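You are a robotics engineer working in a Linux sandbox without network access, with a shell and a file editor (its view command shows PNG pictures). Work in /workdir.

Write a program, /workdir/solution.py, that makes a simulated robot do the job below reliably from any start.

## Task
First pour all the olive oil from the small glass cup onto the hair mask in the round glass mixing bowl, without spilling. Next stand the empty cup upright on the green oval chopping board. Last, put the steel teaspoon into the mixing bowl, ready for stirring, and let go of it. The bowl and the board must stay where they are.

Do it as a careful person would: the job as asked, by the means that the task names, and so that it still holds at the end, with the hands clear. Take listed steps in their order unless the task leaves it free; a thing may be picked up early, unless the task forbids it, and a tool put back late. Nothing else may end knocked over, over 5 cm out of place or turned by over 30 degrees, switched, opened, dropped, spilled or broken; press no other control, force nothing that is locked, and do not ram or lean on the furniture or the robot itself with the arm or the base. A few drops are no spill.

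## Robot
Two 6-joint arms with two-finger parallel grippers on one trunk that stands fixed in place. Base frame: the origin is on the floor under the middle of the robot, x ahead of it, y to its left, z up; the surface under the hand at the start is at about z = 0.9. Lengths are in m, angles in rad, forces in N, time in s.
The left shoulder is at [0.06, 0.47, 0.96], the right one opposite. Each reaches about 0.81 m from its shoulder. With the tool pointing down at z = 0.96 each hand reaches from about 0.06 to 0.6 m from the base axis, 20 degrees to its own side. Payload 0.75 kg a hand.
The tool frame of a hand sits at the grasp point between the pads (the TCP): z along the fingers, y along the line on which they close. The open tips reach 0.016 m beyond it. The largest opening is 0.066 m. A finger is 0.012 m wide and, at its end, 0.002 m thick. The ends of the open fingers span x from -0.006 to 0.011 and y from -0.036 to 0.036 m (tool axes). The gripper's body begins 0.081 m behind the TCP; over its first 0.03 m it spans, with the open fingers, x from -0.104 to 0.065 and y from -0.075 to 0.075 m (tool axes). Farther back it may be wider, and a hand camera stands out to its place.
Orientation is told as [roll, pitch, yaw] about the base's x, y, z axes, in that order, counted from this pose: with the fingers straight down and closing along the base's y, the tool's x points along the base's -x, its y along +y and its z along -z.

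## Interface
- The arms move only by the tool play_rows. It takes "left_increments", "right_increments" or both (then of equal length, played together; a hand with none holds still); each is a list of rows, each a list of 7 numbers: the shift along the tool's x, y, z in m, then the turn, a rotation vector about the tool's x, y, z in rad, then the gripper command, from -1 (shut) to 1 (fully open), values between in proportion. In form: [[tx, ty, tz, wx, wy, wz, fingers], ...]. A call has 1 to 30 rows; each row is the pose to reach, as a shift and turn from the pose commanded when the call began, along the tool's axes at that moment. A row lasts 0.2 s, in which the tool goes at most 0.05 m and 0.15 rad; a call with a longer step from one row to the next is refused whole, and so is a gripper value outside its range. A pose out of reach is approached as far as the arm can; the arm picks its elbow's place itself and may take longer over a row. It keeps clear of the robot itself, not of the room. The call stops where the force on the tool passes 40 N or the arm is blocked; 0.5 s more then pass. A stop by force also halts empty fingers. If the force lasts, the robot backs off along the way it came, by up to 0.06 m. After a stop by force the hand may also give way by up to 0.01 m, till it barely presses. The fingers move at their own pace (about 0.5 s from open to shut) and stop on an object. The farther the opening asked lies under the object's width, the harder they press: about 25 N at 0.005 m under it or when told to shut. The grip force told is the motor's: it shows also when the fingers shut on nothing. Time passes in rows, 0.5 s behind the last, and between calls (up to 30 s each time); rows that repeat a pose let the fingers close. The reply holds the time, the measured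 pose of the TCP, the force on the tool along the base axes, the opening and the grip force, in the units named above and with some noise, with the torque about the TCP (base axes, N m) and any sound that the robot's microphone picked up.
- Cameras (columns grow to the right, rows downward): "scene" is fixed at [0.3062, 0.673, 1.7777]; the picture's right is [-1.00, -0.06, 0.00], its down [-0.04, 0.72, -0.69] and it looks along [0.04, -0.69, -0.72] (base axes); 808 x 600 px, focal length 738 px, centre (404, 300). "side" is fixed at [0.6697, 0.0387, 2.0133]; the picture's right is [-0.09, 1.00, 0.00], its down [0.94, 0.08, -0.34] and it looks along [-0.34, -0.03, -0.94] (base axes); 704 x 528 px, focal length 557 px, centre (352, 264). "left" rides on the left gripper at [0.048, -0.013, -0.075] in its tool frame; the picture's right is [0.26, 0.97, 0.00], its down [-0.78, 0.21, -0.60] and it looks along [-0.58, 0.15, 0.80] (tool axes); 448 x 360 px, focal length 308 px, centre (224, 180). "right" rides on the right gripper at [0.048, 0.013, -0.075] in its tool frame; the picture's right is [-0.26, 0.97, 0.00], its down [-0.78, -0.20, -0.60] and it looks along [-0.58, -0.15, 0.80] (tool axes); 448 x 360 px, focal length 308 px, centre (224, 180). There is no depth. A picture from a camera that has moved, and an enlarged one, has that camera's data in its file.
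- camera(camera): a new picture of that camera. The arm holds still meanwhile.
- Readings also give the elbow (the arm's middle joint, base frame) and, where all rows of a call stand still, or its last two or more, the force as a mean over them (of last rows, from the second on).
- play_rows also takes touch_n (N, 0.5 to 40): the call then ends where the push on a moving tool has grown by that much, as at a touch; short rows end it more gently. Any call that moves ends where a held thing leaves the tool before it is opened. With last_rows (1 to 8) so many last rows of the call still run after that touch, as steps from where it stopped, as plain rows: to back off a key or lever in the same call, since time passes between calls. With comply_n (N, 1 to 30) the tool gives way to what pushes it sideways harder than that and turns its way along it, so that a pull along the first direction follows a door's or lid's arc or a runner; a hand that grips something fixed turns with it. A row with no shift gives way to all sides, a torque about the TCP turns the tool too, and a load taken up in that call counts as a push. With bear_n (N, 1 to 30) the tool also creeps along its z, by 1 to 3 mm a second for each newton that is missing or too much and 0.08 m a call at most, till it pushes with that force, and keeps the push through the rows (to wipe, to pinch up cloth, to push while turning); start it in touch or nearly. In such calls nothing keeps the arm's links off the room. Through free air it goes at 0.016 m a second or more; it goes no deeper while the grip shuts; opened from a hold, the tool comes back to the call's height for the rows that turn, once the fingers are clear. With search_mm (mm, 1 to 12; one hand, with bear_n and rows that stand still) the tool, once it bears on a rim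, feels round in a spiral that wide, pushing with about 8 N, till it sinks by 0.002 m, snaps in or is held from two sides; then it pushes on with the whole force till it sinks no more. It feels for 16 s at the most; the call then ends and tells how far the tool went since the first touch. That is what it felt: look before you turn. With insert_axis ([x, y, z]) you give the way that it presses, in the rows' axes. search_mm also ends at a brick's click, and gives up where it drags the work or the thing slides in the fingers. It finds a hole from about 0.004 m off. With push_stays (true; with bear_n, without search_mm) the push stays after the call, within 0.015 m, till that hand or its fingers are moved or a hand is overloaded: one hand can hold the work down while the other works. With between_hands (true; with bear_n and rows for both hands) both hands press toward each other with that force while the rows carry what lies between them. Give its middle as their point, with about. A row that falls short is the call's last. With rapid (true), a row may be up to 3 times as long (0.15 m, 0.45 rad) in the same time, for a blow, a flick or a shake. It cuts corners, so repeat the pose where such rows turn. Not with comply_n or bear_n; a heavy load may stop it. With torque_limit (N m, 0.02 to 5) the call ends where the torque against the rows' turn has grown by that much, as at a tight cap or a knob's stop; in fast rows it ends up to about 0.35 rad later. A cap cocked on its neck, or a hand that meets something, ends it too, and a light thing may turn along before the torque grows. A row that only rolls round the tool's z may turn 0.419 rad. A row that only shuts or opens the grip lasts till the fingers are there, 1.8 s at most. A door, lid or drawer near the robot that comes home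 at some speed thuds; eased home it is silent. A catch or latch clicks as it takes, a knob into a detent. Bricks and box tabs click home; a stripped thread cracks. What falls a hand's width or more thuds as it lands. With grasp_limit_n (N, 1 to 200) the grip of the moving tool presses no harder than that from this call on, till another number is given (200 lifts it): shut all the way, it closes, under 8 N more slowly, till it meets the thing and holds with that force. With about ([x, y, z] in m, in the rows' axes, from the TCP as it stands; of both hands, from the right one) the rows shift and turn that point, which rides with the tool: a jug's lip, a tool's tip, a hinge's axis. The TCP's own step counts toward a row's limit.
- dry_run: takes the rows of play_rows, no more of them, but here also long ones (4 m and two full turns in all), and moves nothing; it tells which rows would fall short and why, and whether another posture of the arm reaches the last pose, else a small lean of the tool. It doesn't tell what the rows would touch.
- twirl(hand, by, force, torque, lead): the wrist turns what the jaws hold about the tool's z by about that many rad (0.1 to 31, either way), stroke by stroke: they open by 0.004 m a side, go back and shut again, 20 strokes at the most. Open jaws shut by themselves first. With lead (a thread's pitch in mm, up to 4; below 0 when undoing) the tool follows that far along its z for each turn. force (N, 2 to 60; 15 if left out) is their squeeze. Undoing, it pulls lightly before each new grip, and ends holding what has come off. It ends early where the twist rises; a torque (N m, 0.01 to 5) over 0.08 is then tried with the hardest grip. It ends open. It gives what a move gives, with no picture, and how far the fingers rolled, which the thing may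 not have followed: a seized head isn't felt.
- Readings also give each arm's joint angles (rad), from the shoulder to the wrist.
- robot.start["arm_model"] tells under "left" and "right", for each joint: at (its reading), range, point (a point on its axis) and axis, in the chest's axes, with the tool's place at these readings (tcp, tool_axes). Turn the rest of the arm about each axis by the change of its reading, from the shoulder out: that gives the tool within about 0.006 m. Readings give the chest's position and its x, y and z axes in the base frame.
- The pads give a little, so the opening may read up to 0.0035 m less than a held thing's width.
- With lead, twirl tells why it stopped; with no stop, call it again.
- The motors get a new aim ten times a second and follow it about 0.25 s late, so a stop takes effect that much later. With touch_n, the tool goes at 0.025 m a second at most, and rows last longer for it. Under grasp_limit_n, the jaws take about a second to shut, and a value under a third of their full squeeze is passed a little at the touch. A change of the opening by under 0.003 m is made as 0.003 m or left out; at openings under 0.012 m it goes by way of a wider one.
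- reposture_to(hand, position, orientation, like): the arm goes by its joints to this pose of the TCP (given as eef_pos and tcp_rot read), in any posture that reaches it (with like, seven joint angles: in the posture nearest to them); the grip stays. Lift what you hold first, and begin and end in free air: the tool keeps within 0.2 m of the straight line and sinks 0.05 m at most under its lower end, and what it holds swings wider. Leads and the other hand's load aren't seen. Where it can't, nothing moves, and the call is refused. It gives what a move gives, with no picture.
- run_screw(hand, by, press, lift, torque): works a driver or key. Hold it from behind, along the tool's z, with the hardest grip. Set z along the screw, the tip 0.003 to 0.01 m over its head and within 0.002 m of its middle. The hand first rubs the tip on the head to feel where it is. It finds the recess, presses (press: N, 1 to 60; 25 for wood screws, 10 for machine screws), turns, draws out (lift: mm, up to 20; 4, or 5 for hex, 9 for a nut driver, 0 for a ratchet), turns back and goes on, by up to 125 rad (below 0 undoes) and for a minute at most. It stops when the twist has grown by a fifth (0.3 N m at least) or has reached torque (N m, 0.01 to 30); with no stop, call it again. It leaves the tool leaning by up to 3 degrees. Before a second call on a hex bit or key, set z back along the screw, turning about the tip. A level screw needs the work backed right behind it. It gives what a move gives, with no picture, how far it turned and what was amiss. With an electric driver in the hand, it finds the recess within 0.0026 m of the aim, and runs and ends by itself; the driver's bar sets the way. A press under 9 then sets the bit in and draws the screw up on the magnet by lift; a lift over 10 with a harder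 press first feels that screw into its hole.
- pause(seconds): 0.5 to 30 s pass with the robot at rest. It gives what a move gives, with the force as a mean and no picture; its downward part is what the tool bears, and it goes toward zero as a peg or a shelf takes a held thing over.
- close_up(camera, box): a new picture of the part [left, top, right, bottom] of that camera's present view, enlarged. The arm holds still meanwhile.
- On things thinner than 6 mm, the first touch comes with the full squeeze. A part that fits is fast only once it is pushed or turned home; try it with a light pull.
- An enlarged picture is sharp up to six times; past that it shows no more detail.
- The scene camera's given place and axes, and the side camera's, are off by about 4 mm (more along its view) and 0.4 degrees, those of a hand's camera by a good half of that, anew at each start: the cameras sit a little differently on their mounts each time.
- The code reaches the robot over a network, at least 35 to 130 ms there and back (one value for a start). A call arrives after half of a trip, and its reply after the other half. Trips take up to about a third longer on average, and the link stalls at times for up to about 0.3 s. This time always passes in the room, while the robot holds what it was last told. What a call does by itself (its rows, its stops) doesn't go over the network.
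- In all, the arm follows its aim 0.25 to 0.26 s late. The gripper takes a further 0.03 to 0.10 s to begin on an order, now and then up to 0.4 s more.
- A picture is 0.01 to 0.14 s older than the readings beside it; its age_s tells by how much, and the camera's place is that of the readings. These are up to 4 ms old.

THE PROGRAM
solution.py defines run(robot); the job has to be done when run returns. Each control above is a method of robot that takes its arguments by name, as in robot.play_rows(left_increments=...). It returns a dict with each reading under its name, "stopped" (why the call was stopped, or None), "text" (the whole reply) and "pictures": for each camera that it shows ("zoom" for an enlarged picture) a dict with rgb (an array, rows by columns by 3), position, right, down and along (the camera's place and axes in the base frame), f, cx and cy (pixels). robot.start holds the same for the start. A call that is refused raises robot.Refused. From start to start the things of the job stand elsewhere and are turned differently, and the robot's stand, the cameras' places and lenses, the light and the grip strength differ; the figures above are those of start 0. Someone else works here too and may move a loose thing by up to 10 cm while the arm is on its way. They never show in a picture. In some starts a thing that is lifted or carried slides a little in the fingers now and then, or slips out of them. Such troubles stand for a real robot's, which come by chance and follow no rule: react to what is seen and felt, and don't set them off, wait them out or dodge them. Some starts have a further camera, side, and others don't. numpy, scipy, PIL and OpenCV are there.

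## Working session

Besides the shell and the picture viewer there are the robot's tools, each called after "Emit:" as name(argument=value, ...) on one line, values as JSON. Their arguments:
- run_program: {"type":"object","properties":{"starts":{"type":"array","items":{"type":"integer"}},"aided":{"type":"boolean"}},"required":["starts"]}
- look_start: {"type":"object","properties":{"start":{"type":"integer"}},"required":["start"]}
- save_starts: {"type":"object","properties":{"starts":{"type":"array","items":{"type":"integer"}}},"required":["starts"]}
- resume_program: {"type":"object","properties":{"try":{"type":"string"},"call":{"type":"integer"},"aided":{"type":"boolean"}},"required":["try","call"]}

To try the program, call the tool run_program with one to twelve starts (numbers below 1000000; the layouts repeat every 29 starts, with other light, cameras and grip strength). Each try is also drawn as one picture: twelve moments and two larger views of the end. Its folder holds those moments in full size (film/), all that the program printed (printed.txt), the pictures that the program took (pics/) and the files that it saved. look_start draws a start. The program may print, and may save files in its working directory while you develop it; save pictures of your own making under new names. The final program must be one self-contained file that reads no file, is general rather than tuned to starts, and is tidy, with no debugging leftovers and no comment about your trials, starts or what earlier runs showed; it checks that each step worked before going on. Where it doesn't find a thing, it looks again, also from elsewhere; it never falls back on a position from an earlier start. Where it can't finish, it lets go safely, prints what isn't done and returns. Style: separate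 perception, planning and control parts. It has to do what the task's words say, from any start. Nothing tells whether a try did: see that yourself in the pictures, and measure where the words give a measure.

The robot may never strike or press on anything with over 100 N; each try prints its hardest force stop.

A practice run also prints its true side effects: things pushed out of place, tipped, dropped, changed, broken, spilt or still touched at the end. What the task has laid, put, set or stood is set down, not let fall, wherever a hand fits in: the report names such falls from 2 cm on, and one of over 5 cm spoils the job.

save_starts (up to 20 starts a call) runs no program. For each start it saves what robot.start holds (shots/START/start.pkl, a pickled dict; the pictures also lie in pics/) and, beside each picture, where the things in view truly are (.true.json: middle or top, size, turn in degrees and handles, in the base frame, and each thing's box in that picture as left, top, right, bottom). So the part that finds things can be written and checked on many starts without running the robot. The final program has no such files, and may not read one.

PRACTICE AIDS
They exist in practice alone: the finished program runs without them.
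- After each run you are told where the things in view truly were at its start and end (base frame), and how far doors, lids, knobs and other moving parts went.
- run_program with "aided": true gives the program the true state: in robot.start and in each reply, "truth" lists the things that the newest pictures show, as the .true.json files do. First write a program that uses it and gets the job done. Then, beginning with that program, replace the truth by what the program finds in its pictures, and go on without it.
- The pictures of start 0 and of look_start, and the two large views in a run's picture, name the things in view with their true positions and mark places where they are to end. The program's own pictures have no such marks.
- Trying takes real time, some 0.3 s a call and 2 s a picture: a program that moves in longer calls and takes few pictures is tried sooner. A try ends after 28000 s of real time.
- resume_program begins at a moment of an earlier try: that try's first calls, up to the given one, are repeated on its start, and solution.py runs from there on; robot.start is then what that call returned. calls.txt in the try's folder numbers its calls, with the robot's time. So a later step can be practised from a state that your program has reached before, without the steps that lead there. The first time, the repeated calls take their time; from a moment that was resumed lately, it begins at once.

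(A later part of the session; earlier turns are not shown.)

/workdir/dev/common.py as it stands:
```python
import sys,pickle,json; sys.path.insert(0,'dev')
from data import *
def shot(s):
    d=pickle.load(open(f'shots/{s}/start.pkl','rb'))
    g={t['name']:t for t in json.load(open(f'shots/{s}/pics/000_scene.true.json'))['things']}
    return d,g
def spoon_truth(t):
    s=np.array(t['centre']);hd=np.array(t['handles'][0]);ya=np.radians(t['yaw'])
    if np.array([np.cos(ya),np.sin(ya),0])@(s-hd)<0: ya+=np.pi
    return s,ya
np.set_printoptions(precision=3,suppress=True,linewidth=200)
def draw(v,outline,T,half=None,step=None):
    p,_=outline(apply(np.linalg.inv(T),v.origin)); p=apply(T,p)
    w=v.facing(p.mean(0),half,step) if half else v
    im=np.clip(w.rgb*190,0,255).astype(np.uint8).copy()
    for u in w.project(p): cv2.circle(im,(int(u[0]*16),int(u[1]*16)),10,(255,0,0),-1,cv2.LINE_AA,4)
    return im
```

```bash
cd /workdir; cat src/e_task.py; cat dev/build.sh dev/devwrap.py dev/x_drop.py dev/t_drop.py
```

```text
# ======================================================================================
# The job
# ======================================================================================

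TRIES = 8
DRIP_TIME = 4


class Job:
    def __init__(self, robot):
        self.robot, self.places, self.sightings = robot, {}, {}
        self.left, self.right = Arm(robot, "left", self.places), Arm(robot, "right", self.places)
        self.cameras = [name for name in ("scene", "side") if name in robot.start["pictures"]]
        self.pour_target, self.tipped, self.leaning = None, False, None

    # ---- Looking

    def fixed_views(self):
        return {name: View(self.robot.camera(camera=name)["pictures"][name]) for name in self.cameras}

    def survey(self, *kinds):
        """Updates the places of those things that the fixed cameras show."""
        views = self.fixed_views()
        for kind in kinds:
            found = {camera: find(view, kind, FIXED_SPREAD) for camera, view in views.items()}
            found = {camera: sighting for camera, sighting in found.items() if sighting}
            if found:
                self.sightings[kind.name] = {camera: sighting.pose for camera, sighting in found.items()}
                self.places[kind.name] = max(found.values(), key=lambda s: s.merit).pose
        if "jug" not in self.places and "bowl" in self.places:
            jug = find_jug(views.values(), [self.places[name] for name in ("bowl", "cup") if name in self.places])
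            if jug is not None:
                self.places["jug"] = jug

    def bowl_shift(self):
        """How far the bowl has been moved since the last survey, each fixed camera compared with itself."""
        before, views, shifts = self.sightings.get("bowl", {}), self.fixed_views(), []
        for camera, place in before.items():
            stayed = fit_outline(views[camera], BOWL, place, FIXED_SPREAD)
            shifts.append((stayed.score * stayed.seen + 0.02, stayed.pose[:3, 3] - place[:3, 3]))
            sighting = find(views[camera], BOWL, FIXED_SPREAD, place)
            if sighting:
                moved = fit_outline(views[camera], BOWL, sighting.pose, FIXED_SPREAD)
                shifts.append((moved.score * moved.seen, moved.pose[:3, 3] - place[:3, 3]))
        shift = max(shifts, key=lambda s: s[0])[1] * [1, 1, 0] if shifts else np.zeros(3)
        if np.linalg.norm(shift) < 0.012:
            return None
        self.sightings["bowl"] = {camera: shifted(place, shift) for camera, place in before.items()}
        self.places["bowl"] = shifted(self.places["bowl"], shift)
        return shift

    def spots(self, arm, kind):
        """Where to look for a thing: where it was, where the fixed cameras see it now, then all over the counter."""
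        if kind.name in self.places:
            yield self.places[kind.name]
        if kind.patch:
            if not arm.hold:
                arm.travel(arm.home)
            self.survey(kind)
            if kind.name in self.places:
                yield self.places[kind.name]
        side = np.sign(arm.home[1, 3])
        for y, x in product((0.2, 0.05, 0.35, -0.1, 0.5), (0.38, 0.52)):
            yield pose(np.eye(3), [x, side * y, TABLE_Z])

    def look_at(self, arm, kind, spot):
        """The pose of the thing near the spot as the hand's camera shows it, or None."""
        spot = pose(np.eye(3), [*spot[:2, 3], TABLE_Z])
        try:
            goal = arm.plan.look(spot, kind.name, arm.hold)
        except Trouble:
            return None
        arm.opening = arm.opening if arm.hold else FULL_OPENING
        arm.travel(goal)
        view = arm.view()
        sighting = find(view, kind, HAND_SPREAD, spot)
        if not sighting and kind is CUP:
            sighting = find(view, EMPTY_CUP, HAND_SPREAD, spot)
        return sighting.pose if sighting else None

    def sight(self, arm, kind):
        """The thing's pose, measured by the hand's camera with the thing in the middle of its view."""
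        for spot in self.spots(arm, kind):
            place = self.look_at(arm, kind, spot)
            if place is not None and distance(place, spot) > 0.05:
                place = self.look_at(arm, kind, place)
            if place is not None:
                self.places[kind.name] = place
                return place
        raise Missing(f"the {kind.name} was not found")

    def recheck(self, arm, kind, guess, spread):
        place = confirm(arm.view(), kind, guess, spread)
        if place is None:
            raise Trouble(f"the {kind.name} is not where it was expected")
        return place

    def check_hold(self, arm, kind):
        """Measures how the thing now lies in the fingers and gives the view. An unsure hold is ended by setting it back."""
        view, on_edge = arm.view(), kind is SPOON and arm.width < GRIP_WIDTHS["spoon"][0]
        for spread in () if on_edge else HELD_SPREADS[kind.name]:
            place = confirm(view, kind, arm.tool @ arm.hold.pose, spread, arm.tool)
            if place is not None:
                arm.hold = Hold(kind.name, inverse(arm.tool) @ place)
                return view
        arm.set_back()
        raise Trouble(f"the {kind.name} does not lie in the fingers as it should")

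    # ---- The cup

    def take_cup(self):
        arm = self.left
        cup = self.sight(arm, EMPTY_CUP if self.tipped else CUP)
        pinch, azimuth = arm.plan.cup_pinch(cup, self.places["bowl"])
        cup = upright(cup, CUP_HEIGHT, azimuth)
        backward = 0.2 * UP - (cup @ pinch)[:3, 2]
        arm.opening = OPENINGS["cup"]
        arm.travel(shifted(cup @ pinch, 0.09 * backward))
        for back, spread in ((0.05, HAND_SPREAD), (0, CLOSE_SPREAD)):
            arm.reach(shifted(cup @ pinch, back * backward), 0.05, 0.003)
            cup = self.recheck(arm, CUP, cup, (*spread[:3], 0.02, 0.02, 0.001))
        arm.reach(cup @ pinch, 0.03)
        arm.grasp(Hold("cup", inverse(pinch)))
        arm.rise(0.04)
        self.check_hold(arm, CUP)

    def bring_cup_over_bowl(self):
        arm = self.left
        for _ in range(TRIES):
            arm.carry(arm.plan.pour(self.pour_target, arm.hold)[0])
            shift = self.bowl_shift()
            if shift is None:
                return
            self.pour_target = shifted(self.pour_target, shift)
        raise Trouble("the bowl does not stay in one place")

    def tip_cup(self):
        arm = self.left
        self.check_hold(arm, CUP)
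        path = arm.plan.pour(self.pour_target, arm.hold)
        arm.reach(path[0], 0.05, 0.006, 2)
        for first in range(1, len(path), 3):
            arm.follow(path[first:first + 3], rate=0.3)
        self.tipped = True
        self.robot.pause(seconds=DRIP_TIME)
        arm.rise(0.025)
        arm.follow([shifted(T, 0.02 * UP) for T in path[-2::-1]])

    def bring_cup_over_board(self):
        arm = self.left
        rest = arm.plan.set_down(shifted(self.places["board"], BOARD_HEIGHT * UP), arm.hold)
        if distance(arm.tool, rest) > 0.08:
            arm.carry(shifted(rest, 0.06 * UP))
        arm.reach(shifted(rest, 0.04 * UP), 0.05, 0.006, 2)

    def pour_oil(self):
        arm = self.left
        self.survey(BOWL, BOARD, *([] if self.tipped else [CUP]))
        if "board" not in self.places:
            self.sight(arm, BOARD)
        if not arm.hold:
            self.pour_target = upright(self.sight(arm, BOWL), BOWL_HEIGHT)
            self.take_cup()
        for _ in range(3):
            if self.tipped and oil_share(self.check_hold(arm, CUP), arm.tool @ arm.hold.pose) < 0.15:
                return
            self.bring_cup_over_bowl()
            self.tip_cup()
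            self.survey(BOARD)
            self.bring_cup_over_board()
        raise Missing("oil stays in the cup")

    def stand_cup(self):
        arm = self.left
        if not arm.hold:
            self.take_cup()
        self.bring_cup_over_board()
        arm.touch_down(0.016, 0.08)
        arm.release(OPENINGS["cup"])
        arm.rise(0.06)
        cup = self.sight(arm, EMPTY_CUP)
        arm.travel(arm.home)
        self.survey(BOARD)
        x, y, _ = apply(inverse(self.places["board"]), apply(cup, CUP_HEIGHT * UP))
        if cup[2, 2] < np.cos(0.25) or not oval(0.075, 0.065)(x, y):
            raise Trouble("the cup does not stand in the middle of the board")

    # ---- The spoon

    def approach_spoon(self):
        """Brings the open fingers over the handle. Gives the spoon's pose and the pinch."""
        arm = self.right
        spoon = on_counter(self.sight(arm, SPOON))
        grasp = spoon @ arm.plan.spoon_pinch(spoon).pose
        arm.travel(shifted(grasp, 0.11 * UP + 0.04 * spoon[:3, 0]))
        spoon = on_counter(self.recheck(arm, SPOON, spoon, FLAT_SPREAD))
        pinch = arm.plan.spoon_pinch(spoon, arm.tool)
        grasp, arm.opening = spoon @ pinch.pose, OPENINGS["spoon"]
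        arm.follow([shifted(grasp, -0.07 * grasp[:3, 2])], 0.08)
        arm.reach(shifted(grasp, -0.03 * grasp[:3, 2]), 0.05, 0.004)
        spoon = on_counter(self.recheck(arm, SPOON, spoon, FLAT_SPREAD))
        pinch = arm.plan.spoon_pinch(spoon, arm.tool)
        arm.reach(shifted(spoon @ pinch.pose, 0.012 * UP), 0.03, 0.003, 2)
        return spoon, pinch

    def straddle_handle(self, spoon, pinch):
        """Puts the fingertips on the counter with the handle midway, since a push from one side would roll it over."""
        arm = self.right
        for look in range(4):
            view = arm.view()
            handle = apply(inverse(arm.tool), handle_middle(view, spoon, pinch.x))
            aside = handle[1] - fingers_middle(view, arm.tool, arm.width)
            if look and abs(aside) < 0.0012:
                return
            arm.sidestep(aside)
            arm.touch_down(0, 0.05)

    def take_spoon(self):
        arm = self.right
        spoon, pinch = self.approach_spoon()
        self.straddle_handle(spoon, pinch)
        if not pinch.square:
            goal = arm.plan.draw_clear(arm.tool)
            arm.set_fingers(0)
            arm.reach(goal, 0.04, 0.01, 2)
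            self.places["spoon"] = on_counter(arm.tool @ inverse(pinch.pose))
            raise Trouble("the spoon lay too close to the bowl")
        arm.grasp(Hold("spoon", inverse(pinch.pose)))
        arm.rise(0.04)
        self.check_hold(arm, SPOON)

    def lean_spoon(self, bowl):
        """Lets the held spoon down until its tip is on the bowl's floor, and leans it on the rim."""
        arm = self.right
        azimuth = self.leaning = arm.plan.spoon_azimuth(bowl, arm.hold)
        arm.carry(over_bowl(spoon_rest(bowl, azimuth) @ inverse(arm.hold.pose), azimuth, 0.09))
        if self.bowl_shift() is not None:
            raise Trouble("the bowl has been moved")
        self.check_hold(arm, SPOON)
        rest = spoon_rest(bowl, azimuth) @ inverse(arm.hold.pose)
        arm.reach(over_bowl(rest, azimuth, 0.04), 0.05, 0.004, 3)
        arm.reach(rest, 0.03, 0.003, 2)
        arm.release(0.024)
        arm.rise(0.07)

    def spoon_in_bowl(self):
        """Whether the handle shows leaning on the rim, about where it was to be put."""
        arm = self.right
        arm.opening = FULL_OPENING
        arm.travel(arm.plan.look(shifted(self.places["bowl"], 0.04 * heading(self.leaning)), "bowl", None))
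        bowl, turns = upright(self.places["bowl"], BOWL_HEIGHT, 0), (0, 0.25, -0.25, 0.5, -0.5, 0.75, -0.75)
        return shows_handle(arm.view(), [spoon_rest(bowl, self.leaning + a, SPOON_LEAN) for a in turns])

    def put_spoon(self):
        arm = self.right
        if arm.hold or self.leaning is None or not self.spoon_in_bowl():
            self.survey(BOWL, *([] if arm.hold else [SPOON]))
            bowl = upright(self.sight(arm, BOWL), BOWL_HEIGHT, 0)
            if not arm.hold:
                self.take_spoon()
            self.lean_spoon(bowl)
            if not self.spoon_in_bowl():
                raise Trouble("the spoon does not show in the bowl")
        arm.travel(arm.home)

    # ---- Going on and giving up

    def step_back(self, arm):
        """Frees an empty hand from whatever it is at, and lifts the hand."""
        try:
            if not arm.hold and arm.opening < OPENINGS["spoon"]:
                arm.release(OPENINGS["spoon"])
            if arm.tool[2, 3] < TABLE_Z + 0.15:
                arm.rise(0.03 if arm.hold else 0.08)
        except Trouble:
            pass

    def attempt(self, step, arm):
        """Does the step, beginning anew after a mishap. Gives None, or the reason why it stays undone."""
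        for _ in range(TRIES):
            try:
                return step()
            except Missing as missing:
                return missing
            except Trouble as trouble:
                reason = trouble
                self.step_back(arm)
        return reason

    def withdraw(self, arm):
        """Sets a held thing back and takes the hand away."""
        if arm.hold:
            arm.set_back()
        if distance(arm.tool, arm.home) > 0.04:
            arm.travel(arm.home)


def run(robot):
    job = Job(robot)
    steps = [("pour the oil onto the hair mask", job.pour_oil, job.left),
             ("stand the cup on the board", job.stand_cup, job.left),
             ("put the teaspoon into the bowl", job.put_spoon, job.right)]
    for arm in (job.right, job.left):
        job.attempt(lambda: job.withdraw(arm), arm)
    for number, (_, step, arm) in enumerate(steps):
        reason = job.attempt(step, arm)
        if reason:
            job.attempt(lambda: job.withdraw(arm), arm)
            print(f"Not done ({reason}): " + "; ".join(name for name, _, _ in steps[number:]))
            return
    print("Done: the oil is poured, the cup stands on the board, the teaspoon is in the bowl.")
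#!/bin/bash
# build.sh final | dev | noside
cd /workdir
cat src/[a-e]_*.py > solution.py
[ "$1" != final ] && cat dev/devwrap.py >> solution.py
[ "$1" = noside ] && sed -i 's/^HIDE_SIDE = False/HIDE_SIDE = True/' solution.py
python3 -c "exec(open('solution.py').read())" && wc -l solution.py


# ---- dev wrapper
import pickle, sys, traceback
np.set_printoptions(precision=4, suppress=True, linewidth=200)
LOG = []
HIDE_SIDE = False
class Logged:
    def __init__(self, robot):
        self._r = robot; self.start = dict(robot.start); self.Refused = robot.Refused
        self._add("start", {}, robot.start)
        if HIDE_SIDE: self.start["pictures"] = {k: v for k, v in robot.start["pictures"].items() if k != "side"}
    def _add(self, name, kw, r):
        e = {k: v for k, v in r.items() if k not in ("pictures", "text")}
        e["pictures"] = {c: {k: v for k, v in p.items() if k != "rgb"} for c, p in r["pictures"].items()}
        st = [f for f in traceback.extract_stack()[:-2] if f.filename.endswith("solution.py")]
        e["call"], e["kw"], e["text"], e["fits"], e["notes"] = name, kw, r["text"], [], []
        e["where"] = [f"{f.name}:{f.lineno}" for f in st]
        LOG.append(e)
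    def __getattr__(self, name):
        def f(**kw):
            r = getattr(self._r, name)(**kw); self._add(name, kw, r); return r
        return f
_fit, _run, _play, _Tinit = fit_outline, run, Arm.play, Trouble.__init__
def fit_outline(view, kind, guess, spread, pivot=None):
    f = _fit(view, kind, guess, spread, pivot)
    LOG[-1]["fits"].append(dict(kind=kind.name, guess=guess, spread=spread, pose=f.pose, score=f.score, seen=f.seen, origin=view.origin))
    return f
_oil = oil_share
def oil_share(view, cup):
    x = _oil(view, cup); LOG[-1]["notes"].append("oil %.2f" % x); return x
def _p(self, aims, **o):
    try: return _play(self, aims, **o)
    finally: LOG[-1].update(side=self.side, aim=self.aim, hold=self.hold and tuple(self.hold), places=dict(self.plan.places))
Arm.play = _p
def _t(self, *a):
    _Tinit(self, *a); LOG[-1]["notes"].append(str(a[0])); print("trouble at", len(LOG) - 1, str(a[0])[:100])
Trouble.__init__ = _t
def run(robot):
    try: _run(Logged(robot))
    finally: pickle.dump(LOG, open("log.pkl", "wb"))

def _run(robot):
    job = Job(robot); arm = job.right
    job.survey(BOWL, BOARD, CUP, SPOON)
    rnd = np.random.default_rng(int(abs(job.places["bowl"][1, 3]) * 1e5))
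    bowl = upright(job.sight(arm, BOWL), BOWL_HEIGHT, 0)
    def pick():
        job.survey(SPOON); job.take_spoon()
    for k in range(9):
        n = len(LOG)
        why = job.attempt(pick, arm)
        if why:
            print("FAILED", k, why); break
        for _ in range(20):
            a = rnd.uniform(-2.3, -1.4)
            p = bowl[:3, 3] + rnd.uniform(0.125, 0.24) * heading(a)
            if p[0] < 0.34 or p[0] > 0.5: continue
            T = pose(turn(rnd.uniform(-np.pi, np.pi) * UP) @ turn([0, rnd.uniform(0, 0.5), 0]), [p[0], p[1], 0.9 + rnd.uniform(0.05, 0.12)]) @ inverse(arm.hold.pose)
            if arm.plan.kin.room(T[None])[0] < 0.8 or arm.plan.clearance(T[None], body(arm.hold), ("spoon",))[0] < 0.02: continue
            try:
                arm.carry(T); arm.release(0.012)
                arm.plan.places["spoon"] = pose(np.eye(3), [*arm.tool[:2, 3], TABLE_Z])
            except Trouble as t:
                if arm.hold: continue
            break
        job.step_back(arm)
    job.attempt(lambda: job.withdraw(arm), arm)
import sys,glob,os
exec(open('dev/rep.py').read().split("if __name__")[0])
for pat in sys.argv[1:]:
  for d in sorted(glob.glob('runs/'+pat)):
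    L=pickle.load(open(d+'/log.pkl','rb')); print(d); b=tr(L[0],'bowl')['centre']; last=None
    for i,e in enumerate(L):
        w=where(e); t=tr(e,'spoon')
        if w.endswith('take_spoon>grasp'):
            j=next((k for k in range(i+1,len(L)) if not where(L[k]).endswith('rise>reach')),i+1)-1; u=tr(L[j],'spoon')
            print(f"  {i} r{np.linalg.norm(np.subtract(last['centre'],b)[:2])*1000:.0f} tilt {last['tilt']}->{t and t['tilt']}->{u and u['tilt']} moved {t and mm(np.subtract(t['centre'],last['centre'])[:2])} w {e['right_grip_width']*1000:.1f}->{L[j]['right_grip_width']*1000:.1f}")
        if t: last=t
        for n in e['notes']: print('     !',i,n[:70],'|',w[-30:],last and (mm(last['centre']),last['tilt'],'r%.0f'%(np.linalg.norm(np.subtract(last['centre'],b)[:2])*1000)))
```

```bash
cd /workdir; dev/build.sh dev && cat dev/x_drop.py >> solution.py; cat dev/rep.py | head -60; cat dev/show.py; ls runs | tail -12
```

```text
1176 solution.py
import sys
for f in 'a_geometry b_perception c_planning'.split(): exec(open(f'src/{f}.py').read())
exec(open('dev/common.py').read())
NAMES={'cup':'small glass cup','bowl':'glass mixing bowl','board':'oval chopping board','spoon':'teaspoon'}
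def tool(r,side): return pose(Rotation.from_euler('xyz',r[side+'_tcp_rot']).as_matrix()@DOWN_AXES,r[side+'_eef_pos'])
def mm(v): return '['+' '.join('%d'%round(x*1000) for x in v)+']'
def tr(e,k):
    for t in e.get('truth',[]) or []:
        if t['name']==NAMES[k]: return t
def where(e): return '>'.join(w.split(':')[0] for w in e['where'] if w.split(':')[0] not in('run','play','_p','follow','view','f','<listcomp>','attempt','fixed_views'))
if __name__=='__main__':
    run=sys.argv[1]; lo,hi=(int(sys.argv[2]),int(sys.argv[3])) if len(sys.argv)>2 else (0,9999)
    L=pickle.load(open(f'runs/{run}/log.pkl','rb'))
    for i,e in enumerate(L):
        if not lo<=i<=hi: continue
        o=f"{i} {where(e)[-34:]} {e['kw'].get('camera','')}"
        if 'side' in e:
            s=e['side']; T=tool(e,s); o+=f" t{e['t']:.0f} {mm(T[:3,3])} lag{mm(e['aim'][:3,3]-T[:3,3])} w{e[s+'_grip_width']*1000:.1f} Fz{e[s+'_contact_force'][2]:.0f}"+(' STOP' if e['stopped'] else '')
            t=tr(e,'cup' if s=='left' else 'spoon')
            if t: o+=f" | {mm(t['centre'])} tilt {t['tilt']} z{mm(t['foot_top_z'])}"
        for f in e['fits']:
            if f['score']<.09 and len(e['fits'])>1: continue
            d=f['pose']@inverse(f['guess']); c={'cup':[0,0,.051],'bowl':[0,0,.07],'spoon':[0,0,0]}[f['kind']]
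            o+=f" {{{f['kind']} {f['score']:.2f} {f['seen']:.2f} {mm(apply(f['pose'],c))} d{mm(apply(f['pose'],c)-apply(f['guess'],c))} r{np.degrees(turn_vector(d[:3,:3])).round().astype(int)}}}"
        print(o,*e['notes'])
import sys
exec(open('dev/rep.py').read().split("if __name__")[0])
KINDS={'cup':CUP,'bowl':BOWL,'spoon':SPOON}
# show.py cols width run:i,j,k run:...
ims=[];lab=[]
for a in sys.argv[3:]:
    run,idx=a.split(':'); L=load('runs/'+run)
    for i in map(int,idx.split(',')):
        e=L[i]
        for c,p in e['pictures'].items():
            v=View(p); im=p['rgb'].copy(); sc=''
            fits=[f for x in L[i:i+2] for f in x['fits'] if np.allclose(f['origin'],v.origin)] if c in('scene','side') else e['fits']
            for f in fits:
                if f['score']<.09 and len(fits)>1: continue
                pts,_=KINDS[f['kind']].outline(apply(inverse(f['pose']),v.origin)); sc+=' %.2f'%f['score']
                for u in v.project(apply(f['pose'],pts)):
                    if abs(u).max()<2000: cv2.circle(im,(int(u[0]*16),int(u[1]*16)),16,(255,0,0),-1,cv2.LINE_AA,4)
            if c in('scene','side'):
                u=v.project(np.array([.44,-.05,.95])).astype(int); im=im[max(0,u[1]-140):u[1]+140,max(0,u[0]-175):u[0]+175]
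            ims.append(im); lab.append(f"{run[-7:]} {i}{sc}")
grid(ims,int(sys.argv[1]),int(sys.argv[2]),labels=lab)
016_start23
017_start5
018_start0
018_start23
018_start25
018_start28
018_start44
018_start5
019_start45
019_start46
019_start47
019_start49
```

Emit:
run_program(starts=[45,46,47,49], aided=true)

```text
start 45: the program ran to its end; ended at 186 s after 128 calls; force stops 0; side effects: teaspoon was dropped, not set down; teaspoon was let fall 9 cm into its place; picture: runs/020_start45/film.png
truly, at the start (base frame, m): small glass cup middle [0.386, 0.151, 0.925], turned -168.0 degrees; glass mixing bowl middle [0.47, 0.0, 0.936], turned -90.0 degrees; green chopping board top [0.485, 0.34, 0.905], turned 0.0 degrees; teaspoon middle [0.455, -0.18, 0.907], turned -142.0 degrees; oval chopping board middle [0.47, 0.338, 0.902], turned 0.0 degrees; probe thermometer middle [0.525, -0.54, 0.907], turned -90.0 degrees; piece of avocado middle [0.571, 0.616, 0.917], turned -150.0 degrees; outer ring knob middle [0.591, -0.642, 0.958], turned to 0.0 degrees (shut 0.0, open 150.0); inner ring knob middle [0.621, -0.344, 0.958], turned to 0.0 degrees (shut 0.0, open 150.0); piece of avocado middle [0.565, 0.663, 0.915], turned -70.0 degrees; piece of avocado middle [0.622, 0.605, 0.917], turned 60.0 degrees; side plate middle [0.6, 0.64, 0.91], turned -90.0 degrees; piece of avocado middle [0.605, 0.645, 0.917], turned -15.0 degrees
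truly, at the end (base frame, m): small glass cup middle [0.386, 0.151, 0.925], turned -168.0 degrees; glass mixing bowl middle [0.47, 0.0, 0.936], turned -90.0 degrees; green chopping board top [0.485, 0.34, 0.905], turned 0.0 degrees; teaspoon middle [0.478, -0.136, 0.942], turned -77.0 degrees; probe thermometer middle [0.525, -0.54, 0.907], turned -90.0 degrees; oval chopping board middle [0.47, 0.338, 0.902], turned 0.0 degrees; outer ring knob middle [0.591, -0.642, 0.958], turned to 0.0 degrees (shut 0.0, open 150.0); piece of avocado middle [0.571, 0.616, 0.917], turned -150.0 degrees; inner ring knob middle [0.621, -0.344, 0.958], turned to 0.0 degrees (shut 0.0, open 150.0); piece of avocado middle [0.565, 0.663, 0.915], turned -70.0 degrees; piece of avocado middle [0.622, 0.605, 0.917], turned 60.0 degrees; side plate middle [0.6, 0.64, 0.91], turned -90.0 degrees; piece of avocado middle [0.605, 0.645, 0.917], turned -15.0 degrees
truly, parts that move: outer ring knob turns from 0 (shut) to 150 (open) degrees: 0 at the start, 0 to 0 on the way, 0 at the end; inner ring knob turns from 0 (shut) to 150 (open) degrees: 0 at the start, 0 to 0 on the way, 0 at the end
trouble at 15 the spoon is not where it was expected
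trouble at 97 the spoon does not lie in the fingers as it should
trouble at 127 the spoon was not found
FAILED 1 the spoon was not found

start 46: the program ran to its end; ended at 510 s after 352 calls; force stops 0; side effects: teaspoon was dropped, not set down; teaspoon was let fall 9 cm into its place; picture: runs/020_start46/film.png
truly, at the start (base frame, m): small glass cup middle [0.498, 0.165, 0.925], turned -93.0 degrees; glass mixing bowl middle [0.399, -0.012, 0.936], turned -121.0 degrees; green chopping board top [0.485, 0.34, 0.905], turned 0.0 degrees; teaspoon middle [0.348, -0.223, 0.907], turned -169.0 degrees; oval chopping board middle [0.47, 0.338, 0.902], turned 0.0 degrees; probe thermometer middle [0.525, -0.54, 0.907], turned -90.0 degrees; piece of avocado middle [0.571, 0.616, 0.917], turned -150.0 degrees; outer ring knob middle [0.591, -0.642, 0.958], turned to 0.0 degrees (shut 0.0, open 150.0); inner ring knob middle [0.621, -0.344, 0.958], turned to 0.0 degrees (shut 0.0, open 150.0); piece of avocado middle [0.565, 0.663, 0.915], turned -70.0 degrees; piece of avocado middle [0.622, 0.605, 0.917], turned 60.0 degrees; side plate middle [0.6, 0.64, 0.91], turned -90.0 degrees; piece of avocado middle [0.605, 0.645, 0.917], turned -15.0 degrees; piece of avocado middle [0.614, 0.683, 0.919], turned 140.0 degrees
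truly, at the end (base frame, m): small glass cup middle [0.498, 0.165, 0.925], turned -93.0 degrees; glass mixing bowl middle [0.399, -0.012, 0.936], turned -121.0 degrees; green chopping board top [0.485, 0.34, 0.905], turned 0.0 degrees; teaspoon middle [0.354, -0.228, 0.908], turned -41.0 degrees; probe thermometer middle [0.525, -0.54, 0.907], turned -90.0 degrees; oval chopping board middle [0.47, 0.338, 0.902], turned 0.0 degrees; piece of avocado middle [0.571, 0.616, 0.917], turned -150.0 degrees; piece of avocado middle [0.565, 0.663, 0.915], turned -70.0 degrees; piece of avocado middle [0.622, 0.605, 0.917], turned 60.0 degrees; side plate middle [0.6, 0.64, 0.91], turned -90.0 degrees; piece of avocado middle [0.605, 0.645, 0.917], turned -15.0 degrees; piece of avocado middle [0.614, 0.683, 0.919], turned 140.0 degrees
truly, parts that move: outer ring knob turns from 0 (shut) to 150 (open) degrees: 0 at the start, 0 to 0 on the way, 0 at the end; inner ring knob turns from 0 (shut) to 150 (open) degrees: 0 at the start, 0 to 0 on the way, 0 at the end

start 47: the program ran to its end; ended at 626 s after 465 calls; force stops 0; side effects: teaspoon was dropped, not set down; teaspoon was let fall 9 cm into its place; picture: runs/020_start47/film.png
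truly, at the start (base frame, m): small glass cup middle [0.415, 0.063, 0.925], turned 4.0 degrees; glass mixing bowl middle [0.355, -0.125, 0.936], turned 154.0 degrees; green chopping board top [0.485, 0.24, 0.905], turned 0.0 degrees; teaspoon middle [0.406, -0.35, 0.907], turned 126.0 degrees; probe thermometer middle [0.525, -0.64, 0.907], turned -90.0 degrees; piece of avocado middle [0.571, 0.516, 0.917], turned -150.0 degrees; piece of avocado middle [0.565, 0.563, 0.915], turned -70.0 degrees; inner ring knob middle [0.621, -0.444, 0.958], turned to 0.0 degrees (shut 0.0, open 150.0); oval chopping board middle [0.47, 0.238, 0.902], turned 0.0 degrees; piece of avocado middle [0.605, 0.545, 0.917], turned -15.0 degrees; side plate middle [0.6, 0.54, 0.91], turned -90.0 degrees; piece of avocado middle [0.622, 0.505, 0.917], turned 60.0 degrees; piece of avocado middle [0.614, 0.583, 0.919], turned 140.0 degrees; piece of avocado middle [0.646, 0.535, 0.917], turned -80.0 degrees; slice of banana middle [0.554, 0.734, 0.915], turned 63.0 degrees; outer ring knob middle [0.591, -0.742, 0.958], turned to 0.0 degrees (shut 0.0, open 150.0)
truly, at the end (base frame, m): small glass cup middle [0.415, 0.063, 0.925], turned 4.0 degrees; glass mixing bowl middle [0.355, -0.125, 0.936], turned 154.0 degrees; green chopping board top [0.485, 0.24, 0.905], turned 0.0 degrees; teaspoon middle [0.332, -0.246, 0.907], turned -57.0 degrees; probe thermometer middle [0.525, -0.64, 0.907], turned -90.0 degrees; piece of avocado middle [0.571, 0.516, 0.917], turned -150.0 degrees; piece of avocado middle [0.565, 0.563, 0.915], turned -70.0 degrees; inner ring knob middle [0.621, -0.444, 0.958], turned to 0.0 degrees (shut 0.0, open 150.0); oval chopping board middle [0.47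, 0.238, 0.902], turned 0.0 degrees; piece of avocado middle [0.605, 0.545, 0.917], turned -15.0 degrees; side plate middle [0.6, 0.54, 0.91], turned -90.0 degrees; piece of avocado middle [0.622, 0.505, 0.917], turned 60.0 degrees; piece of avocado middle [0.614, 0.583, 0.919], turned 140.0 degrees; piece of avocado middle [0.646, 0.535, 0.917], turned -80.0 degrees; slice of banana middle [0.554, 0.734, 0.915], turned 63.0 degrees; outer ring knob middle [0.591, -0.742, 0.958], turned to 0.0 degrees (shut 0.0, open 150.0)
truly, parts that move: inner ring knob turns from 0 (shut) to 150 (open) degrees: 0 at the start, 0 to 0 on the way, 0 at the end; outer ring knob turns from 0 (shut) to 150 (open) degrees: 0 at the start, 0 to 0 on the way, 0 at the end
trouble at 89 the fingers did not close on the spoon as they should
trouble at 215 the spoon slipped out of the fingers
trouble at 292 the spoon lay too close to the bowl

start 49: the program ran to its end; ended at 649 s after 474 calls; force stops 0; side effects: teaspoon was dropped, not set down; teaspoon was let fall 12 cm into its place; picture: runs/020_start49/film.png
truly, at the start (base frame, m): small glass cup middle [0.384, 0.153, 0.925], turned -31.0 degrees; glass mixing bowl middle [0.47, 0.0, 0.936], turned -90.0 degrees; green chopping board top [0.485, 0.34, 0.905], turned 0.0 degrees; teaspoon middle [0.393, -0.259, 0.907], turned -31.0 degrees; oval chopping board middle [0.47, 0.338, 0.902], turned 0.0 degrees; probe thermometer middle [0.525, -0.54, 0.907], turned -90.0 degrees; piece of avocado middle [0.571, 0.616, 0.917], turned -150.0 degrees; outer ring knob middle [0.591, -0.642, 0.958], turned to 0.0 degrees (shut 0.0, open 150.0); inner ring knob middle [0.621, -0.344, 0.958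], turned to 0.0 degrees (shut 0.0, open 150.0); piece of avocado middle [0.565, 0.663, 0.915], turned -70.0 degrees; piece of avocado middle [0.622, 0.605, 0.917], turned 60.0 degrees; side plate middle [0.6, 0.64, 0.91], turned -90.0 degrees; piece of avocado middle [0.605, 0.645, 0.917], turned -15.0 degrees
truly, at the end (base frame, m): small glass cup middle [0.384, 0.153, 0.925], turned -31.0 degrees; glass mixing bowl middle [0.47, 0.0, 0.936], turned -90.0 degrees; green chopping board top [0.485, 0.34, 0.905], turned 0.0 degrees; teaspoon middle [0.398, -0.21, 0.908], turned 29.0 degrees; probe thermometer middle [0.525, -0.54, 0.907], turned -90.0 degrees; oval chopping board middle [0.47, 0.338, 0.902], turned 0.0 degrees; outer ring knob middle [0.591, -0.642, 0.958], turned to 0.0 degrees (shut 0.0, open 150.0); piece of avocado middle [0.571, 0.616, 0.917], turned -150.0 degrees; inner ring knob middle [0.621, -0.344, 0.958], turned to 0.0 degrees (shut 0.0, open 150.0); piece of avocado middle [0.565, 0.663, 0.915], turned -70.0 degrees; piece of avocado middle [0.622, 0.605, 0.917], turned 60.0 degrees; side plate middle [0.6, 0.64, 0.91], turned -90.0 degrees; piece of avocado middle [0.605, 0.645, 0.917], turned -15.0 degrees
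truly, parts that move: outer ring knob turns from 0 (shut) to 150 (open) degrees: 0 at the start, 0 to 0 on the way, 0 at the end; inner ring knob turns from 0 (shut) to 150 (open) degrees: 0 at the start, 0 to 0 on the way, 0 at the end
trouble at 243 the spoon lay too close to the bowl
trouble at 275 the fingers did not close on the spoon as they should
```

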